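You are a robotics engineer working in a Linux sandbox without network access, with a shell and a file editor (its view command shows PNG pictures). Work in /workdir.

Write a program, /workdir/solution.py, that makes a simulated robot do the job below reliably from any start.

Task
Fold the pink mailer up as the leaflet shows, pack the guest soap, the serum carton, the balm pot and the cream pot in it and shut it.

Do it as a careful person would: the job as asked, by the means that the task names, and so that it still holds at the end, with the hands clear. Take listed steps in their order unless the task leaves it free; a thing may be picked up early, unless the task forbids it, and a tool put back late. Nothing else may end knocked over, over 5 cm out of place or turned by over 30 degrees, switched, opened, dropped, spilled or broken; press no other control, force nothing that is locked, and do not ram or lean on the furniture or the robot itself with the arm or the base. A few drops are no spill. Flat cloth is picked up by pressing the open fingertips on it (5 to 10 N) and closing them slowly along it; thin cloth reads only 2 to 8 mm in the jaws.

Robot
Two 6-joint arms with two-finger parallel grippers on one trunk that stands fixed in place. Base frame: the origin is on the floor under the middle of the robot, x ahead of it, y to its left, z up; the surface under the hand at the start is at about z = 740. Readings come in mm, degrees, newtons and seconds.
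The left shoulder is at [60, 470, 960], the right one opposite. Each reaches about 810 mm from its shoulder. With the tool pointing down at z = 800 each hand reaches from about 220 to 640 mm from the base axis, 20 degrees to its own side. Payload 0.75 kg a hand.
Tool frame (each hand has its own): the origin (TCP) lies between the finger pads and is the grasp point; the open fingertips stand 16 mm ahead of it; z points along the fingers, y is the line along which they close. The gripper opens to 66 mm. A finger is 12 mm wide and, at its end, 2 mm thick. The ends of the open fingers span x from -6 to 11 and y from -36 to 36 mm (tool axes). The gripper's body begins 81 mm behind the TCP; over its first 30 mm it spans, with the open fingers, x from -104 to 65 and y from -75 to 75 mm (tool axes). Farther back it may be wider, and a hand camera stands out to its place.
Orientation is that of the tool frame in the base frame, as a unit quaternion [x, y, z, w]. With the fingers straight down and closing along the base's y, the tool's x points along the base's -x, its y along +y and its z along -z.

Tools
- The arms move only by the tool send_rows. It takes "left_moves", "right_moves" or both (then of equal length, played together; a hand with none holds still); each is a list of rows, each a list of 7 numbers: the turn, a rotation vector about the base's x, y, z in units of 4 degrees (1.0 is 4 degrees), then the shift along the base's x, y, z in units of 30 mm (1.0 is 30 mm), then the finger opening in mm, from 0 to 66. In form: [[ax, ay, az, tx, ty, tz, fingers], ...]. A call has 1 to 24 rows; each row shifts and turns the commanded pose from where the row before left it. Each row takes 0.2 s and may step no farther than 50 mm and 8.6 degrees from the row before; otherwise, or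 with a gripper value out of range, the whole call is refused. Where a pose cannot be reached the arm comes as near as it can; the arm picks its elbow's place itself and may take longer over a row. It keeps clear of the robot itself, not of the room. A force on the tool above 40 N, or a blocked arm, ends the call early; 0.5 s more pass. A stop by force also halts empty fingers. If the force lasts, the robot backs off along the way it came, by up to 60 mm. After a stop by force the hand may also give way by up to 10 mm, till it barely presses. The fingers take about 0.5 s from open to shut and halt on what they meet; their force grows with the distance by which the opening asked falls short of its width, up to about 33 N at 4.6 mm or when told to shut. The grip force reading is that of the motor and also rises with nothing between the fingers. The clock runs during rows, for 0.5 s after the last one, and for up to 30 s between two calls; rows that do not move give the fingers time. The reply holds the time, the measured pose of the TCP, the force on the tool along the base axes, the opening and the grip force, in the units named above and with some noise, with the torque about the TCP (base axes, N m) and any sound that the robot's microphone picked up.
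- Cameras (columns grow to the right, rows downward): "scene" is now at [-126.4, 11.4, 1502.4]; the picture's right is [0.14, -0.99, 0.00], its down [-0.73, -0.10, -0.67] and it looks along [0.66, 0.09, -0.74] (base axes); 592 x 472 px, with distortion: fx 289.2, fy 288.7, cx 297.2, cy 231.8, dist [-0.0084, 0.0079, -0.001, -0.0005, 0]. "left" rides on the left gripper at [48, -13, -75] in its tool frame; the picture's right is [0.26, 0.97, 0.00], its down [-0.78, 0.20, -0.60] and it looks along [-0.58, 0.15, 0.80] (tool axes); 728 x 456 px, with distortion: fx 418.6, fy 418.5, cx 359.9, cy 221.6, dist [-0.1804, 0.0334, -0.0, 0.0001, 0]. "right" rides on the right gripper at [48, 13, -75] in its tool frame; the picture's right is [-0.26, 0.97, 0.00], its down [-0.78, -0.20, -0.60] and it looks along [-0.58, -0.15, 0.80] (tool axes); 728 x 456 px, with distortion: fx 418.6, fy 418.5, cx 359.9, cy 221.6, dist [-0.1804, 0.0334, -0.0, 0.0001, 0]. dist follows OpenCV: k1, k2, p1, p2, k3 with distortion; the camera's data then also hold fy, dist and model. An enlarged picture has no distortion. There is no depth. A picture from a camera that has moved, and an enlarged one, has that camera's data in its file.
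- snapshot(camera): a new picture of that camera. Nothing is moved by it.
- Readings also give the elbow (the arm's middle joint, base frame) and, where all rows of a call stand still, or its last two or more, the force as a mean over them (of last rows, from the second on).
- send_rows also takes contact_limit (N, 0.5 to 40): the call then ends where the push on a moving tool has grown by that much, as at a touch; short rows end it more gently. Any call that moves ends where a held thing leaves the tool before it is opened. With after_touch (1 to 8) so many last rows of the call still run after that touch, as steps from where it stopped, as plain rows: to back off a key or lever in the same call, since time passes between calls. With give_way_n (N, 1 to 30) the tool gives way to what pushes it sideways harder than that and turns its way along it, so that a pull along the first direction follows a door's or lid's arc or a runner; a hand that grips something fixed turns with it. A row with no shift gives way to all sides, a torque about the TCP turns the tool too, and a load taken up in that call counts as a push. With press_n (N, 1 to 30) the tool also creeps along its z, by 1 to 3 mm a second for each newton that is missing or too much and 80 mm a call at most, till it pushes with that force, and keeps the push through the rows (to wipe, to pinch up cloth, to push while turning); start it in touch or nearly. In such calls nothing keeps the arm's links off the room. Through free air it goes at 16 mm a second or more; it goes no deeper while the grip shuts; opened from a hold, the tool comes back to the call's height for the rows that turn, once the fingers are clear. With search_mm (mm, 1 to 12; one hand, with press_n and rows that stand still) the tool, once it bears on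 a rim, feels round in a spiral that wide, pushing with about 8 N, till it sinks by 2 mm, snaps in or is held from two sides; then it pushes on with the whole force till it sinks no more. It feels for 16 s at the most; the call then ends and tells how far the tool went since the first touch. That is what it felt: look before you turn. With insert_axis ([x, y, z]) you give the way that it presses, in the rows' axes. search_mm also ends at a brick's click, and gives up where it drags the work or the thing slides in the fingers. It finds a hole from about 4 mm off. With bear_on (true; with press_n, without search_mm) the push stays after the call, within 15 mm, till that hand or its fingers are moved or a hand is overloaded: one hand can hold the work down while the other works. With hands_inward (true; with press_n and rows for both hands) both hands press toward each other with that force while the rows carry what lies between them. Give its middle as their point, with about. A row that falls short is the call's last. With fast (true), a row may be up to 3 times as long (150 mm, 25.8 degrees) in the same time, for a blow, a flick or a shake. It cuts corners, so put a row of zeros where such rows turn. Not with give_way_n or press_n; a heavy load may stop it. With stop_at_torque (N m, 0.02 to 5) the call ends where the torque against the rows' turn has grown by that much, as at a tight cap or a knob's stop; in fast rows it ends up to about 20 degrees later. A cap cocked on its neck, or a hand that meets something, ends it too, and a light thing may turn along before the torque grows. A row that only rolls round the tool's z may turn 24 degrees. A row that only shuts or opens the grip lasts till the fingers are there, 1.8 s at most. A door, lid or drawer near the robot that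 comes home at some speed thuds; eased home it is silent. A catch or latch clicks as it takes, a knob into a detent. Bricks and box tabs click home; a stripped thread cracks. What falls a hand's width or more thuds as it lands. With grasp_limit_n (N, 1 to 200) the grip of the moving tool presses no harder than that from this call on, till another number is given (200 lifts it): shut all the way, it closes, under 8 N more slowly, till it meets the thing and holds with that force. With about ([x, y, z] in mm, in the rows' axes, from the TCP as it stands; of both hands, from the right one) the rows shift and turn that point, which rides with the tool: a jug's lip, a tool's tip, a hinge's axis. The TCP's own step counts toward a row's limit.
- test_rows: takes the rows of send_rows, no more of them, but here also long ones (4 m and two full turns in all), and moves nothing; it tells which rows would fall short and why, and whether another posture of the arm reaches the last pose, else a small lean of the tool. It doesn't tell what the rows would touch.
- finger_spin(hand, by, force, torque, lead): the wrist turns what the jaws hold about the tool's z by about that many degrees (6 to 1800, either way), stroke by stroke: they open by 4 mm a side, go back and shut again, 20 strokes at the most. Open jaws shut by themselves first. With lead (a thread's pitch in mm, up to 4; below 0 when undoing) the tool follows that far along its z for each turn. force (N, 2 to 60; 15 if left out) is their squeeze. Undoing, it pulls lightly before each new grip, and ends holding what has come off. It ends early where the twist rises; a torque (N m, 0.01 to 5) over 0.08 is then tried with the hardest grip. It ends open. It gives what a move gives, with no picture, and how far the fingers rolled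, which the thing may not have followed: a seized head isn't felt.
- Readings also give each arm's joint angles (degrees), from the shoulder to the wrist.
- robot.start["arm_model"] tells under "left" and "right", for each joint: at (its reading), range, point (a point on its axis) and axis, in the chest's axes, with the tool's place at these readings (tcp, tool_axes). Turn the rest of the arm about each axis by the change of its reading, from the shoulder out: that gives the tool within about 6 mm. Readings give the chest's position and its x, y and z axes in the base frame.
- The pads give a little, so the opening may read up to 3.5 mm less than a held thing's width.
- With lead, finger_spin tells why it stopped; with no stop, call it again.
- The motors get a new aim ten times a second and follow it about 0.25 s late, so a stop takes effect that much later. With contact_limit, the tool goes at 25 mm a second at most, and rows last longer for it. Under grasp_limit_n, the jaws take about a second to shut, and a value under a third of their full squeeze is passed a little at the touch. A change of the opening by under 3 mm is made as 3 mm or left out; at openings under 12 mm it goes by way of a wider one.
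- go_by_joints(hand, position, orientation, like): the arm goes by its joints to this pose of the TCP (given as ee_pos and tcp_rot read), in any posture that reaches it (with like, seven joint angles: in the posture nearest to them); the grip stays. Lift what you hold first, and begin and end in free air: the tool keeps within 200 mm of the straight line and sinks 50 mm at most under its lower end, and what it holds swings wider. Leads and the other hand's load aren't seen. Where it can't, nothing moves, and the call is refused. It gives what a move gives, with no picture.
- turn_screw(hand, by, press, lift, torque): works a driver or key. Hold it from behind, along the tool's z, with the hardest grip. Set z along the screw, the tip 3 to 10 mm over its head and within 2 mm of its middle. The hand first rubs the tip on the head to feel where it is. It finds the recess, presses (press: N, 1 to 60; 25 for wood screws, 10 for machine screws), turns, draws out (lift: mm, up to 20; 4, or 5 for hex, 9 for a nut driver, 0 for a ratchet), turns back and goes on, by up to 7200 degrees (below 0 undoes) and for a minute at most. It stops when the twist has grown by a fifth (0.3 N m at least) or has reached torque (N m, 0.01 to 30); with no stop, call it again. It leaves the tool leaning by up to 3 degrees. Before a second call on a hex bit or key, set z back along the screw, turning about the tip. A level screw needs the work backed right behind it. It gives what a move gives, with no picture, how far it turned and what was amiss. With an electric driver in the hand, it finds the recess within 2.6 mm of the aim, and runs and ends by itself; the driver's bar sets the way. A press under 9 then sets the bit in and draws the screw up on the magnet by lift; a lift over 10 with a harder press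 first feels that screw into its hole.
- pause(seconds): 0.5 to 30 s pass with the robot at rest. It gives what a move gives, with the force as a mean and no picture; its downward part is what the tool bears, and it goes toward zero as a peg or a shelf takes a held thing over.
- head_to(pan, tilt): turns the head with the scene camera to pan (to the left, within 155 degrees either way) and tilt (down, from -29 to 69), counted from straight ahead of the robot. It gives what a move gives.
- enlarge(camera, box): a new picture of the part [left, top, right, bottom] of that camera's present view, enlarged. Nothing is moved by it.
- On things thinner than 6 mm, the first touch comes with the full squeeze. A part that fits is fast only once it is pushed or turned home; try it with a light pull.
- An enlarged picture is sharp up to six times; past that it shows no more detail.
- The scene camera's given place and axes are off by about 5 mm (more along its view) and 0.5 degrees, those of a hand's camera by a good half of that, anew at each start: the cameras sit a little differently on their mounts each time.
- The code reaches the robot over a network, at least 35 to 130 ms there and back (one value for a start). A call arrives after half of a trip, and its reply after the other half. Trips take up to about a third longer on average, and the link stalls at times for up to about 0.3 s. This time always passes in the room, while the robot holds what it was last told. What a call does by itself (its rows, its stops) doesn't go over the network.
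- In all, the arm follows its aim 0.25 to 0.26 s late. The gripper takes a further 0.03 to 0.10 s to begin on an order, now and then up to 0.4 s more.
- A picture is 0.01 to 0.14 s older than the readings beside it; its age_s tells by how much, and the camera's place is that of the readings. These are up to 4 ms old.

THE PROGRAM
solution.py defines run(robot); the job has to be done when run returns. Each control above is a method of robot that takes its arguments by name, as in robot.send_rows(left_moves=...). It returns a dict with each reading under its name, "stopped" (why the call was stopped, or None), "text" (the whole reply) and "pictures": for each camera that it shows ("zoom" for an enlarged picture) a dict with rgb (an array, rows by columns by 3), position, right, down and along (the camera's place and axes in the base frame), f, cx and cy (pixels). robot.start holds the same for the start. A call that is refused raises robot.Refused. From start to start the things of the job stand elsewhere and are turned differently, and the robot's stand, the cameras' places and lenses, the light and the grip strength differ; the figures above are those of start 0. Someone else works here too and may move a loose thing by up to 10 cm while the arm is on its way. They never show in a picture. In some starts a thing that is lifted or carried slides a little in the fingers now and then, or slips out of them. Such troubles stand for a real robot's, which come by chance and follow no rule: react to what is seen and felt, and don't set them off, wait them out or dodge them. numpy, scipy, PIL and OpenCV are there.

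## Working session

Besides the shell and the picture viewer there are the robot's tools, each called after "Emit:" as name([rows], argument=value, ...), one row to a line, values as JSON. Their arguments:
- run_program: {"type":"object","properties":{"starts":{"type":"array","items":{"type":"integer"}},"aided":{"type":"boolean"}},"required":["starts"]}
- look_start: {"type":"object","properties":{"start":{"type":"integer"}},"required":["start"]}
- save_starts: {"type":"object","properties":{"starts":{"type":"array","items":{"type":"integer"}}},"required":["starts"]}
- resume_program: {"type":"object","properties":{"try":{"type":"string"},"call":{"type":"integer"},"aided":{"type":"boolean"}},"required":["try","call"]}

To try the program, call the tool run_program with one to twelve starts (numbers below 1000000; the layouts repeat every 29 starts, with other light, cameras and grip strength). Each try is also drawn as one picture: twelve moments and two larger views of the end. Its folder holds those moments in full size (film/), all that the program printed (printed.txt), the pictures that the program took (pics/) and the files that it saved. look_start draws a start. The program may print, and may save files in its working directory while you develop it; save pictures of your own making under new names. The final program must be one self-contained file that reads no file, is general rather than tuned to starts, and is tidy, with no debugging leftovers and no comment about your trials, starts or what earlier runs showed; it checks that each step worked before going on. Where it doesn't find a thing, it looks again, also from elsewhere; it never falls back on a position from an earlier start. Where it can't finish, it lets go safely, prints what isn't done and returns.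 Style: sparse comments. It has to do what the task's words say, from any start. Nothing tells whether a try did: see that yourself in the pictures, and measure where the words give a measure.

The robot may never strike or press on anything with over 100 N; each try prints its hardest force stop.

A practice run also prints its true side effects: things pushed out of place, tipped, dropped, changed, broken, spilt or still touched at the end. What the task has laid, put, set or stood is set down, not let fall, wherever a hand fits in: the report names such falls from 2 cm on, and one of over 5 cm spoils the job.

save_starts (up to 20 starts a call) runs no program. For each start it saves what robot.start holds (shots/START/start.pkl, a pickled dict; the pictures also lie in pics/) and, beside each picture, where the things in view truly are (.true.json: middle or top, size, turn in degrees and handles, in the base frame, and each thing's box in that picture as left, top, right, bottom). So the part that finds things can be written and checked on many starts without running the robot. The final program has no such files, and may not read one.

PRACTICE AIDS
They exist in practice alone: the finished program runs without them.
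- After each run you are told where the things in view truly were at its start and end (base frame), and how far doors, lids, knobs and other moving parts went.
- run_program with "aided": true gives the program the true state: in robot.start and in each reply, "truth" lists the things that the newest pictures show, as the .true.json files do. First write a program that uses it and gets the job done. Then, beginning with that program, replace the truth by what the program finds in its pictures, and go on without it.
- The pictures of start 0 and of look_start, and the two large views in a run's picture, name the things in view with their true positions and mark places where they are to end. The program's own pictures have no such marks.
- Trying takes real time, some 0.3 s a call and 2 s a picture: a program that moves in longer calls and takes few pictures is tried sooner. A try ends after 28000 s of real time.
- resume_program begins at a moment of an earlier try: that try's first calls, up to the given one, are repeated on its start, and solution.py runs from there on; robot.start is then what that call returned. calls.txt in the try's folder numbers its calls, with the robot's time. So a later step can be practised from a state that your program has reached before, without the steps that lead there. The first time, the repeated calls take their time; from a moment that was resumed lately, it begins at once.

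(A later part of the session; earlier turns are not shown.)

```bash
cd /workdir && ls -la . dev dev/old | head -150 && wc -l dev/*.py
```

```text
.:
total 104
drwxr-xr-x  9 agent agent  4096 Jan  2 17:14 .
drwxr-xr-x 22 root  root   4096 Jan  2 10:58 ..
drwxr-xr-x  2 agent agent  4096 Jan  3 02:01 __pycache__
drwxr-xr-x  3 agent agent  4096 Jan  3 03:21 dev
drwxr-xr-x  2 agent agent  4096 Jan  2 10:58 pics
drwxr-xr-x 69 agent agent  4096 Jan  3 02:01 runs
drwxr-xr-x 31 agent agent  4096 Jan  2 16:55 shots
-rw-r--r--  1 agent agent 57868 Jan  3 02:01 solution.py
drwxr-xr-x  3 agent agent  4096 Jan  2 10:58 start0
drwxr-xr-x  3 agent agent  4096 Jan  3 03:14 tmp

dev:
total 280
drwxr-xr-x 3 agent agent  4096 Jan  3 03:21 .
drwxr-xr-x 9 agent agent  4096 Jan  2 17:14 ..
-rw-r--r-- 1 agent agent  3493 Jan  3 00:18 a_geo.py
-rw-r--r-- 1 agent agent  8367 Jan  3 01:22 b_motion.py
-rw-r--r-- 1 agent agent  3062 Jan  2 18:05 c_model.py
-rw-r--r-- 1 agent agent   902 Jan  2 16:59 cam.py
-rw-r--r-- 1 agent agent 12809 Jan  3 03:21 d_vis.py
-rw-r--r-- 1 agent agent  1208 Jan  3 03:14 data24.py
-rw-r--r-- 1 agent agent  4078 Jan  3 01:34 dry.py
-rw-r--r-- 1 agent agent    35 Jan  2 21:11 e10.py
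-rw-r--r-- 1 agent agent   663 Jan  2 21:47 e11.py
-rw-r--r-- 1 agent agent   655 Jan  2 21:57 e12.py
-rw-r--r-- 1 agent agent   396 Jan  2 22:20 e13.py
-rw-r--r-- 1 agent agent   978 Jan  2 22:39 e14.py
-rw-r--r-- 1 agent agent   553 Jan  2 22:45 e15.py
-rw-r--r-- 1 agent agent   227 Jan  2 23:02 e16.py
-rw-r--r-- 1 agent agent   852 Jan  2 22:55 e17.py
-rw-r--r-- 1 agent agent   667 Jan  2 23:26 e18.py
-rw-r--r-- 1 agent agent  1835 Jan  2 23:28 e19.py
-rw-r--r-- 1 agent agent  1314 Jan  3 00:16 e20.py
-rw-r--r-- 1 agent agent  1529 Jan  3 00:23 e21.py
-rw-r--r-- 1 agent agent   919 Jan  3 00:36 e22.py
-rw-r--r-- 1 agent agent   572 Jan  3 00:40 e23.py
-rw-r--r-- 1 agent agent   657 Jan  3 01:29 e24.py
-rw-r--r-- 1 agent agent   404 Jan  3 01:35 e25.py
-rw-r--r-- 1 agent agent   444 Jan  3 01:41 e26.py
-rw-r--r-- 1 agent agent   623 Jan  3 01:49 e27.py
-rw-r--r-- 1 agent agent   446 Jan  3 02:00 e28.py
-rw-r--r-- 1 agent agent  1467 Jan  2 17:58 e8.py
-rw-r--r-- 1 agent agent  1599 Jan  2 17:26 e9.py
-rw-r--r-- 1 agent agent  3760 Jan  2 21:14 e_cal.py
-rw-r--r-- 1 agent agent 26003 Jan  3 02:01 m_job.py
-rwxr-xr-x 1 agent agent   111 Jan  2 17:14 mk.sh
-rw-r--r-- 1 agent agent   884 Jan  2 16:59 mont.py
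-rwxr-xr-x 1 agent agent   128 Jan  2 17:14 o.sh
-rw-r--r-- 1 agent agent  2912 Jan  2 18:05 off.py
drwxr-xr-x 2 agent agent  4096 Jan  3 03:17 old
-rw-r--r-- 1 agent agent  4745 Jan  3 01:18 opt.py
-rw-r--r-- 1 agent agent  1178 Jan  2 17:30 plot.py
-rwxr-xr-x 1 agent agent   380 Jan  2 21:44 r.sh
-rw-r--r-- 1 agent agent   915 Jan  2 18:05 t1.py
-rw-r--r-- 1 agent agent   521 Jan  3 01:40 t10.py
-rw-r--r-- 1 agent agent   454 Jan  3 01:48 t11.py
-rw-r--r-- 1 agent agent   565 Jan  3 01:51 t12.py
-rw-r--r-- 1 agent agent  1056 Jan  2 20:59 t2.py
-rw-r--r-- 1 agent agent   670 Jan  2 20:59 t3.py
-rw-r--r-- 1 agent agent  1092 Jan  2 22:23 t4.py
-rw-r--r-- 1 agent agent  1014 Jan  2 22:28 t5.py
-rw-r--r-- 1 agent agent   259 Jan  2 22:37 t6.py
-rw-r--r-- 1 agent agent  1690 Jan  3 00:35 t7.py
-rw-r--r-- 1 agent agent   875 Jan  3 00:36 t8.py
-rw-r--r-- 1 agent agent  1107 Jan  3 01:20 t9.py
-rw-r--r-- 1 agent agent   532 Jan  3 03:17 v1.py
-rw-r--r-- 1 agent agent  1353 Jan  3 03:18 v2.py
-rw-r--r-- 1 agent agent   863 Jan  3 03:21 v3.py
-rw-r--r-- 1 agent agent  1007 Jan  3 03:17 vt.py
-rw-r--r-- 1 agent agent  6965 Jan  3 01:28 z_dev.py

dev/old:
total 92
drwxr-xr-x 2 agent agent 4096 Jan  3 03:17 .
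drwxr-xr-x 3 agent agent 4096 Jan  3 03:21 ..
-rw-r--r-- 1 agent agent 3723 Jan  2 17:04 base0.py
-rw-r--r-- 1 agent agent 1173 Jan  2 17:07 cal1.py
-rw-r--r-- 1 agent agent 1296 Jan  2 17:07 cal2.py
-rw-r--r-- 1 agent agent 1386 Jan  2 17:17 cal3.py
-rw-r--r-- 1 agent agent 5772 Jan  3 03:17 d_vis_v1.py
-rw-r--r-- 1 agent agent 1203 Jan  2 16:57 e2.py
-rw-r--r-- 1 agent agent  592 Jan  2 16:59 e3.py
-rw-r--r-- 1 agent agent 1366 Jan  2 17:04 e4.py
-rw-r--r-- 1 agent agent 1546 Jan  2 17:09 e5.py
-rw-r--r-- 1 agent agent 1860 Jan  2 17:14 e6.py
-rw-r--r-- 1 agent agent  868 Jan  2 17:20 e7.py
-rw-r--r-- 1 agent agent 3760 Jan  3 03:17 e_cal_v1.py
-rw-r--r-- 1 agent agent 2351 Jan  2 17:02 fitblank.py
-rw-r--r-- 1 agent agent 1990 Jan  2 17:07 kin.py
-rw-r--r-- 1 agent agent 1722 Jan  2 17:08 servo.py
-rw-r--r-- 1 agent agent 1258 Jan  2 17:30 servo2.py
-rw-r--r-- 1 agent agent  905 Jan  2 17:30 servo3.py
-rw-r--r-- 1 agent agent  864 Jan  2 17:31 servo4.py
-rw-r--r-- 1 agent agent 1605 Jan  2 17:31 servo5.py
-rw-r--r-- 1 agent agent 3975 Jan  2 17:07 vis.py
   134 dev/a_geo.py
   181 dev/b_motion.py
    66 dev/c_model.py
    18 dev/cam.py
   240 dev/d_vis.py
    17 dev/data24.py
    64 dev/dry.py
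     2 dev/e10.py
     9 dev/e11.py
    10 dev/e12.py
     5 dev/e13.py
    11 dev/e14.py
     9 dev/e15.py
     4 dev/e16.py
    12 dev/e17.py
    12 dev/e18.py
    28 dev/e19.py
    15 dev/e20.py
    20 dev/e21.py
    10 dev/e22.py
     7 dev/e23.py
    10 dev/e24.py
     7 dev/e25.py
     8 dev/e26.py
    11 dev/e27.py
     6 dev/e28.py
    25 dev/e8.py
    31 dev/e9.py
    78 dev/e_cal.py
   496 dev/m_job.py
    15 dev/mont.py
    52 dev/off.py
    90 dev/opt.py
    17 dev/plot.py
    16 dev/t1.py
    10 dev/t10.py
     9 dev/t11.py
     9 dev/t12.py
    15 dev/t2.py
    13 dev/t3.py
    15 dev/t4.py
    18 dev/t5.py
     6 dev/t6.py
    26 dev/t7.py
    13 dev/t8.py
    16 dev/t9.py
     7 dev/v1.py
    18 dev/v2.py
    10 dev/v3.py
    13 dev/vt.py
   111 dev/z_dev.py
  2045 total
```

```bash
cd /workdir/dev && cat a_geo.py b_motion.py c_model.py
```

```text
import re

import numpy as np
import cv2
from scipy.optimize import least_squares
from scipy.spatial.transform import Rotation

TABLE = 740.0
SIDE = {'left': 1, 'right': -1}
DOWN = np.array([[-1., 0, 0], [0, 1, 0], [0, 0, -1]])
UP = np.array([0., 0, 1])


class Failed(Exception):
    pass


def vec(*v):
    return np.array(v, float)


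def unit(v):
    return np.asarray(v, float) / np.linalg.norm(v)


def sind(a):
    return np.sin(np.radians(a))


def cosd(a):
    return np.cos(np.radians(a))


def atand(y, x):
    return np.degrees(np.arctan2(y, x))


def wrap(a, period=360):
    return (a + period / 2) % period - period / 2


def rv(v):
    return cv2.Rodrigues(np.radians(np.asarray(v, float)))[0]


def logr(R):
    return np.degrees(Rotation.from_matrix(R).as_rotvec())


def rx(a):
    c, s = cosd(a), sind(a)
    return np.array([[1, 0, 0], [0, c, -s], [0, s, c]])


def ry(a):
    c, s = cosd(a), sind(a)
    return np.array([[c, 0, s], [0, 1, 0], [-s, 0, c]])


def rz(a):
    c, s = cosd(a), sind(a)
    return np.array([[c, -s, 0], [s, c, 0], [0, 0, 1]])


def aim(z, y):
    """Tool axes with the fingers along z, closing as nearly along y as they can."""
    z = unit(z)
    y = unit(np.asarray(y, float) - z * np.dot(y, z))
    return np.stack([np.cross(y, z), y, z], 1)


# ---------------------------------------------------------------- kinematics

LIMITS = np.array([[-175, 175], [-104, 70], [2, 178], [-175, 175], [-105, 126], [-175, 175]], float)
UPPER, FORE, HAND, CRANK = 305.85, 300.0, 199.7, 11.227


def shoulder(side):
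    return vec(60, 470 * SIDE[side], 960)


def chain(side, q):
    """TCP, tool axes, and a point and the direction of each joint's axis."""
    S, R1 = shoulder(side), rz(q[0])
    R2 = R1 @ ry(q[1])
    R3 = R2 @ ry(q[2])
    R4 = R3 @ rz(q[3])
    R = R4 @ ry(q[4]) @ rz(q[5])
    E = S + R2 @ vec(59.55, 0, 300)
    W = E + FORE * R3[:, 2]
    return (W + HAND * R[:, 2], R, np.array([S, S, E, W, W, W]),
            np.array([UP, R1[:, 1], R1[:, 1], R3[:, 2], R4[:, 1], R[:, 2]]))


def fk(side, q):
    return chain(side, q)[:2]


def postures(side, p, R):
    W = p - HAND * R[:, 2] - shoulder(side)
    d = np.linalg.norm(W)
    if not 60 < d < UPPER + FORE - 1:
        return []
    q1 = atand(W[1], W[0])
    lift = np.degrees(np.arccos((UPPER ** 2 + d * d - FORE ** 2) / (2 * UPPER * d)))
    q2 = atand(np.hypot(W[0], W[1]), W[2]) - lift - CRANK
    q3 = np.degrees(np.arccos((d * d - UPPER ** 2 - FORE ** 2) / (2 * UPPER * FORE))) + CRANK
    M = (rz(q1) @ ry(q2 + q3)).T @ R
    q5 = np.degrees(np.arccos(np.clip(M[2, 2], -1, 1)))
    return [vec(q1, q2, q3, atand(s * M[1, 2], s * M[0, 2]), s * q5, atand(s * M[2, 1], -s * M[2, 0]))
            for s in (1, -1)]


def slack(q):
    return np.minimum(q - LIMITS[:, 0], LIMITS[:, 1] - q).min()


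def ik(side, p, R, like=None):
    found = postures(side, p, R)
    if not found:
        return None
    if like is None:
        return found[0]
    return min((like + wrap(q - like) for q in found), key=lambda q: np.abs(q - like).sum())


def gravity(side, q):
    p, R, P, A = chain(side, q)
    S, E, W = P[0], P[2], P[3]
    centres = np.array([S + .68 * (E - S), E + .35 * (W - E), E + .83 * (W - E), W + 45 * R[:, 2],
                        p + R @ vec(-22, 0, -105)])
    carried = np.triu(np.ones((6, 6)))[:, 1:] * vec(.83, .30, .37, .12, .59)
    arm = carried @ centres - carried.sum(1)[:, None] * P
    return 9.81e-3 * (A[:, 1] * arm[:, 0] - A[:, 0] * arm[:, 1])


# ---------------------------------------------------------------- motion

STIFFNESS = vec(1.3, 4.6, 3.96, 1.2, 1.7, 1e3)
PLAY = vec(.29, 0, 0, .08, .09, .3)
PLAY_PER_LOAD = vec(.13, .105, .145, .35, .25, 0)
SAG = vec(0, -.18, -.18, -.7, -.45, 0)


class Pose:
    """A true pose of the TCP, the finger opening and the force that the tool is to exert."""

    def __init__(self, p, R, gap=0.0, force=(0, 0, 0)):
        self.p, self.R, self.gap, self.force = np.array(p, float), R, gap, np.array(force, float)

    def but(self, shift=(0, 0, 0), gap=None, force=None):
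        return Pose(self.p + shift, self.R, self.gap if gap is None else gap,
                    self.force if force is None else force)

    def toward(self, other, t):
        return Pose(self.p + t * (other.p - self.p), rv(t * logr(other.R @ self.R.T)) @ self.R,
                    self.gap + t * (other.gap - self.gap), self.force + t * (other.force - self.force))


class Arm:
    """Turns true poses into rows, allowing for the joints' offsets, sag, play and give."""

    def __init__(self, side, reply):
        self.side = side
        self.offset, self.mount = np.zeros(6), np.zeros(6)
        self.read(reply)
        self.resync()

    def read(self, reply):
        s = self.side
        self.read_pose = (vec(*reply[s + '_ee_pos']), Rotation.from_quat(reply[s + '_tcp_rot']).as_matrix())
        q = np.delete(reply[s + '_joint angles'], 2) * vec(-SIDE[s], 1, 1, -SIDE[s], 1, -SIDE[s])
        fine = ik(s, *self.read_pose, like=q)
        self.q = fine if fine is not None and np.abs(fine - q).max() < 1 else q
        self.gap = reply[s + '_finger_gap']
        self.felt = vec(*reply[s + '_ft_force'])

    def resync(self, command=None):
        self.command = command or self.read_pose
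        self.goal = Pose(*self.pose(), gap=float(np.clip(self.gap, 0, 66)))
        self.want, self.target = self.q.copy(), self.q.copy()
        self.way, self.bias = np.zeros(6), np.zeros(6)

    def pose(self):
        return fk(self.side, self.q + self.offset)

    def miss(self):
        return self.pose()[0] - self.goal.p

    def row(self, goal):
        q = ik(self.side, goal.p, goal.R, like=self.target + self.offset)
        if q is None or slack(q - self.offset) < 0:
            raise Failed('the %s arm cannot reach %s' % (self.side, goal.p.round()))
        _, _, P, A = chain(self.side, q)
        moved, self.target = q - self.offset - self.target, q - self.offset
        weight, push = gravity(self.side, q), np.cross(A, goal.p - P) @ goal.force / 1000
        want = self.target + push / STIFFNESS
        strained = want - self.want - moved
        self.way = np.clip(self.way + np.where(np.abs(moved) > .05, moved, moved + strained) / .04, -1, 1)
        self.want = want
        play = PLAY + PLAY_PER_LOAD * np.abs(weight - push)
        p, R = fk(self.side, want + self.bias + SAG * weight + play * self.way)
        shift, turn = p - self.command[0], logr(R @ self.command[1].T)
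        part = min(1, 49 / (np.linalg.norm(shift) + 1e-9), 8.5 / (np.linalg.norm(turn) + 1e-9))
        self.command = (self.command[0] + part * shift, rv(part * turn) @ self.command[1])
        self.goal = goal
        return [*(part * turn / 4), *(part * shift / 30), float(np.clip(goal.gap, 0, 66))]

    def learn(self, gain=.3):
        """The robot's commanded pose drifts; a rest in free air shows where to."""
        (p, R), (p0, R0) = self.read_pose, fk(self.side, self.target + self.bias)
        self.command = (self.command[0] + gain * (p - p0), rv(gain * logr(R @ R0.T)) @ self.command[1])

    def trim(self):
        short = self.target - self.q
        self.bias += short * np.where(short * self.way > 0, .9, .4)
        self.want = self.want - short * (np.abs(short) > .06)


class Body:
    laden = False

    def __init__(self, robot):
        self.robot = robot
        self.reply = robot.start
        self.arms = {s: Arm(s, robot.start) for s in SIDE}

    def call(self, name, **args):
        reply = getattr(self.robot, name)(**args)
        if 'left_ee_pos' in reply:
            self.reply = reply
            for arm in self.arms.values():
                arm.read(reply)
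        return reply

    def look(self, camera, box=None):
        if box is None:
            return self.call('snapshot', camera=camera)['pictures'][camera]
        return self.call('enlarge', camera=camera, box=[int(b) for b in box])['pictures']['zoom']

    def play(self, tracks, **options):
        """Sends dense poses, one to a row."""
        count = max(len(t) for t in tracks.values())
        for first in range(0, count, 24):
            rows, commands = {s: [] for s in tracks}, []
            for i in range(first, min(count, first + 24)):
                for s, t in tracks.items():
                    rows[s].append(self.arms[s].row(t[min(i, len(t) - 1)]))
                commands.append({s: arm.command for s, arm in self.arms.items()})
            while commands:
                reply = self.call('send_rows', **{s + '_moves': r for s, r in rows.items()}, **options)
                trouble = reply['stopped'] or next((l for l in reply['text'].split('\n') if 'out of reach' in l), None)
                if not trouble:
                    break
                row = re.search(r'row (\d+)', trouble)
                done = min(int(row[1]), len(commands)) if row else len(commands)
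                if 'held thing' not in trouble or self.laden:
                    for arm in self.arms.values():
                        arm.resync()
                    raise Failed(trouble)
                for s, command in commands[done - 1].items():
                    self.command(s, *command)
                rows, commands = {s: r[done:] for s, r in rows.items()}, commands[done:]

    def command(self, side, p, R):
        self.call('go_by_joints', hand=side, position=p.tolist(), orientation=Rotation.from_matrix(R).as_quat().tolist())

    def go(self, paths, step=25, turn=6, rest=0, **options):
        """Straight lines through the poses; the hands keep time with each other."""
        if not paths:
            return
        paths = {s: [self.arms[s].goal] + (p if isinstance(p, list) else [p]) for s, p in paths.items()}
        tracks = {s: [] for s in paths}
        for i in range(1, max(len(p) for p in paths.values())):
            legs = {s: (p[min(i - 1, len(p) - 1)], p[min(i, len(p) - 1)]) for s, p in paths.items()}
            n = max(max(1, np.linalg.norm(b.p - a.p) / step, np.linalg.norm(logr(b.R @ a.R.T)) / turn,
                        np.linalg.norm(b.force - a.force) / 5) for a, b in legs.values())
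            n = int(np.ceil(n - 1e-6))
            for s, (a, b) in legs.items():
                tracks[s] += [a.toward(b, (k + 1) / n) for k in range(n)]
        self.play({s: t + t[-1:] * rest for s, t in tracks.items()}, **options)

    def swing(self, goals):
        """Joint by joint through free air."""
        ends = {s: (self.arms[s].target + self.arms[s].offset, ik(s, g.p, g.R)) for s, g in goals.items()}
        if any(b is None for a, b in ends.values()):
            raise Failed('a place is out of reach')
        n = 1
        while True:
            tracks = {s: [Pose(*fk(s, a + (b - a) * k / n), goals[s].gap) for k in range(n + 1)]
                      for s, (a, b) in ends.items()}
            if all(np.linalg.norm(v.p - u.p) < 36 and np.linalg.norm(logr(v.R @ u.R.T)) < 7.5
                   for t in tracks.values() for u, v in zip(t, t[1:])):
                break
            n += 1 + n // 8
        for s in goals:
            self.arms[s].bias[:] = 0
        self.play({s: t[1:] + t[-1:] for s, t in tracks.items()})
        for s in goals:
            self.arms[s].learn()

    def settle(self, *sides, within=1.1, tries=3):
        """Trims out what the hands still miss in free air."""
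        for _ in range(tries):
            off = [self.arms[s] for s in sides if np.linalg.norm(self.arms[s].miss()) > within]
            if not off:
                break
            for arm in off:
                arm.trim()
            self.play({arm.side: [arm.goal] * 2 for arm in off})

    def home(self, side, pose):
        """Goes there by an absolute command, so that the commanded pose is known from now on."""
        self.command(side, pose.p, pose.R)
        self.arms[side].resync((pose.p, pose.R))


# ---------------------------------------------------------------- the mailer
# Its frame: origin under the middle of the base, x along it to the right, y to the back.

CARD = 2.8


def mirrored(half):
    return half + [(-x, y) for x, y in half[::-1]]


def panels():
    """name: (parent, a point of the crease, the way out from it, outline), all in the flat blank."""
    ear = [(90, 60.1), (138.8, 60.1), (142.5, 63.8), (142.5, 96.6), (117.7, 110.5), (90, 112.2)]
    found = {
        'base': (None, (0, 0), (0, 1), mirrored([(93.3, -56.5), (93.3, 56.5)])),
        'front': ('base', (0, -56.5), (0, -1),
                  mirrored([(90, -56.5), (90, -114.3), (11, -114.3), (9.5, -108.8), (5.5, -104.8), (.1, -103.3)])),
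        'back': ('base', (0, 56.5), (0, 1), mirrored([(90, 56.5), (90, 114.7)])),
        'lid': ('back', (0, 114.7), (0, 1), mirrored([(82.3, 114.7), (82.3, 223.9)])),
        'tuck': ('lid', (0, 223.9), (0, 1),
                 mirrored([(77.4, 223.9), (77.4, 254), (75.7, 262.3), (70.6, 269.7), (64, 274), (55.5, 275.8)]))}
    for side, k in SIDE.items():
        for name, parent, crease, outline in (
                ('front ear', 'front', 90, [(x, -y) for x, y in ear]),
                ('back ear', 'back', 90, ear),
                ('outer', 'base', 93.3, [(93.3, -57.8), (151.4, -57.8), (151.4, 57.8), (93.3, 57.8)]),
                ('top', side + ' outer', 151.4, [(151.4, -53.9), (158.2, -53.6), (158.2, 53.6), (151.4, 53.9)]),
                ('inner', side + ' top', 158.2, [(158.2, -53.6), (214.4, -50.6), (214.4, 50.6), (158.2, 53.6)]),
                ('wing', 'lid', 82.3, [(82.3, 117.8), (90.2, 119), (98.5, 122.9), (107, 129.5), (115, 138.4),
                                       (123, 149.7), (131, 163.5), (131, 200.1), (82.3, 217.2)])):
            found[side + ' ' + name] = (parent, (-k * crease, 0), (-k, 0), [(-k * x, y) for x, y in outline])
    return found


PANELS = panels()


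def fold(angles):
    """For each panel, the turn and shift that take it from the flat blank to its place."""
    frames = {}
    for name, (parent, crease, out, _) in PANELS.items():
        if parent is None:
            frames[name] = (np.eye(3), np.zeros(3))
            continue
        R0, t0 = frames[parent]
        R, c = rv(angles.get(name, 0) * vec(out[1], -out[0], 0)), vec(*crease, CARD / 2)
        frames[name] = (R0 @ R, t0 + R0 @ (c - R @ c))
    return frames


def frame(place):
    return rz(place[2]), vec(place[0], place[1], TABLE)


def tool(lean, camera):
    """Tool axes. lean: degrees by which the hand leans toward x and y; camera: bearing of the camera's side."""
    z = -rv(vec(-lean[1], lean[0], 0)) @ UP
    return aim(z, np.cross(z, vec(cosd(camera), sind(camera), 0)))


def tip_pose(place, p, R, gap=0.0, finger=0, force=(0, 0, 0)):
    """The pose that puts a fingertip (-1, 1: by the tool's y; 0: between them) at p of the mailer's frame."""
    M, origin = frame(place)
    return Pose(origin + M @ (vec(*p) - R @ vec(0, finger * (gap / 2 + .5), 16.5)), M @ R, gap, M @ vec(*force))
```

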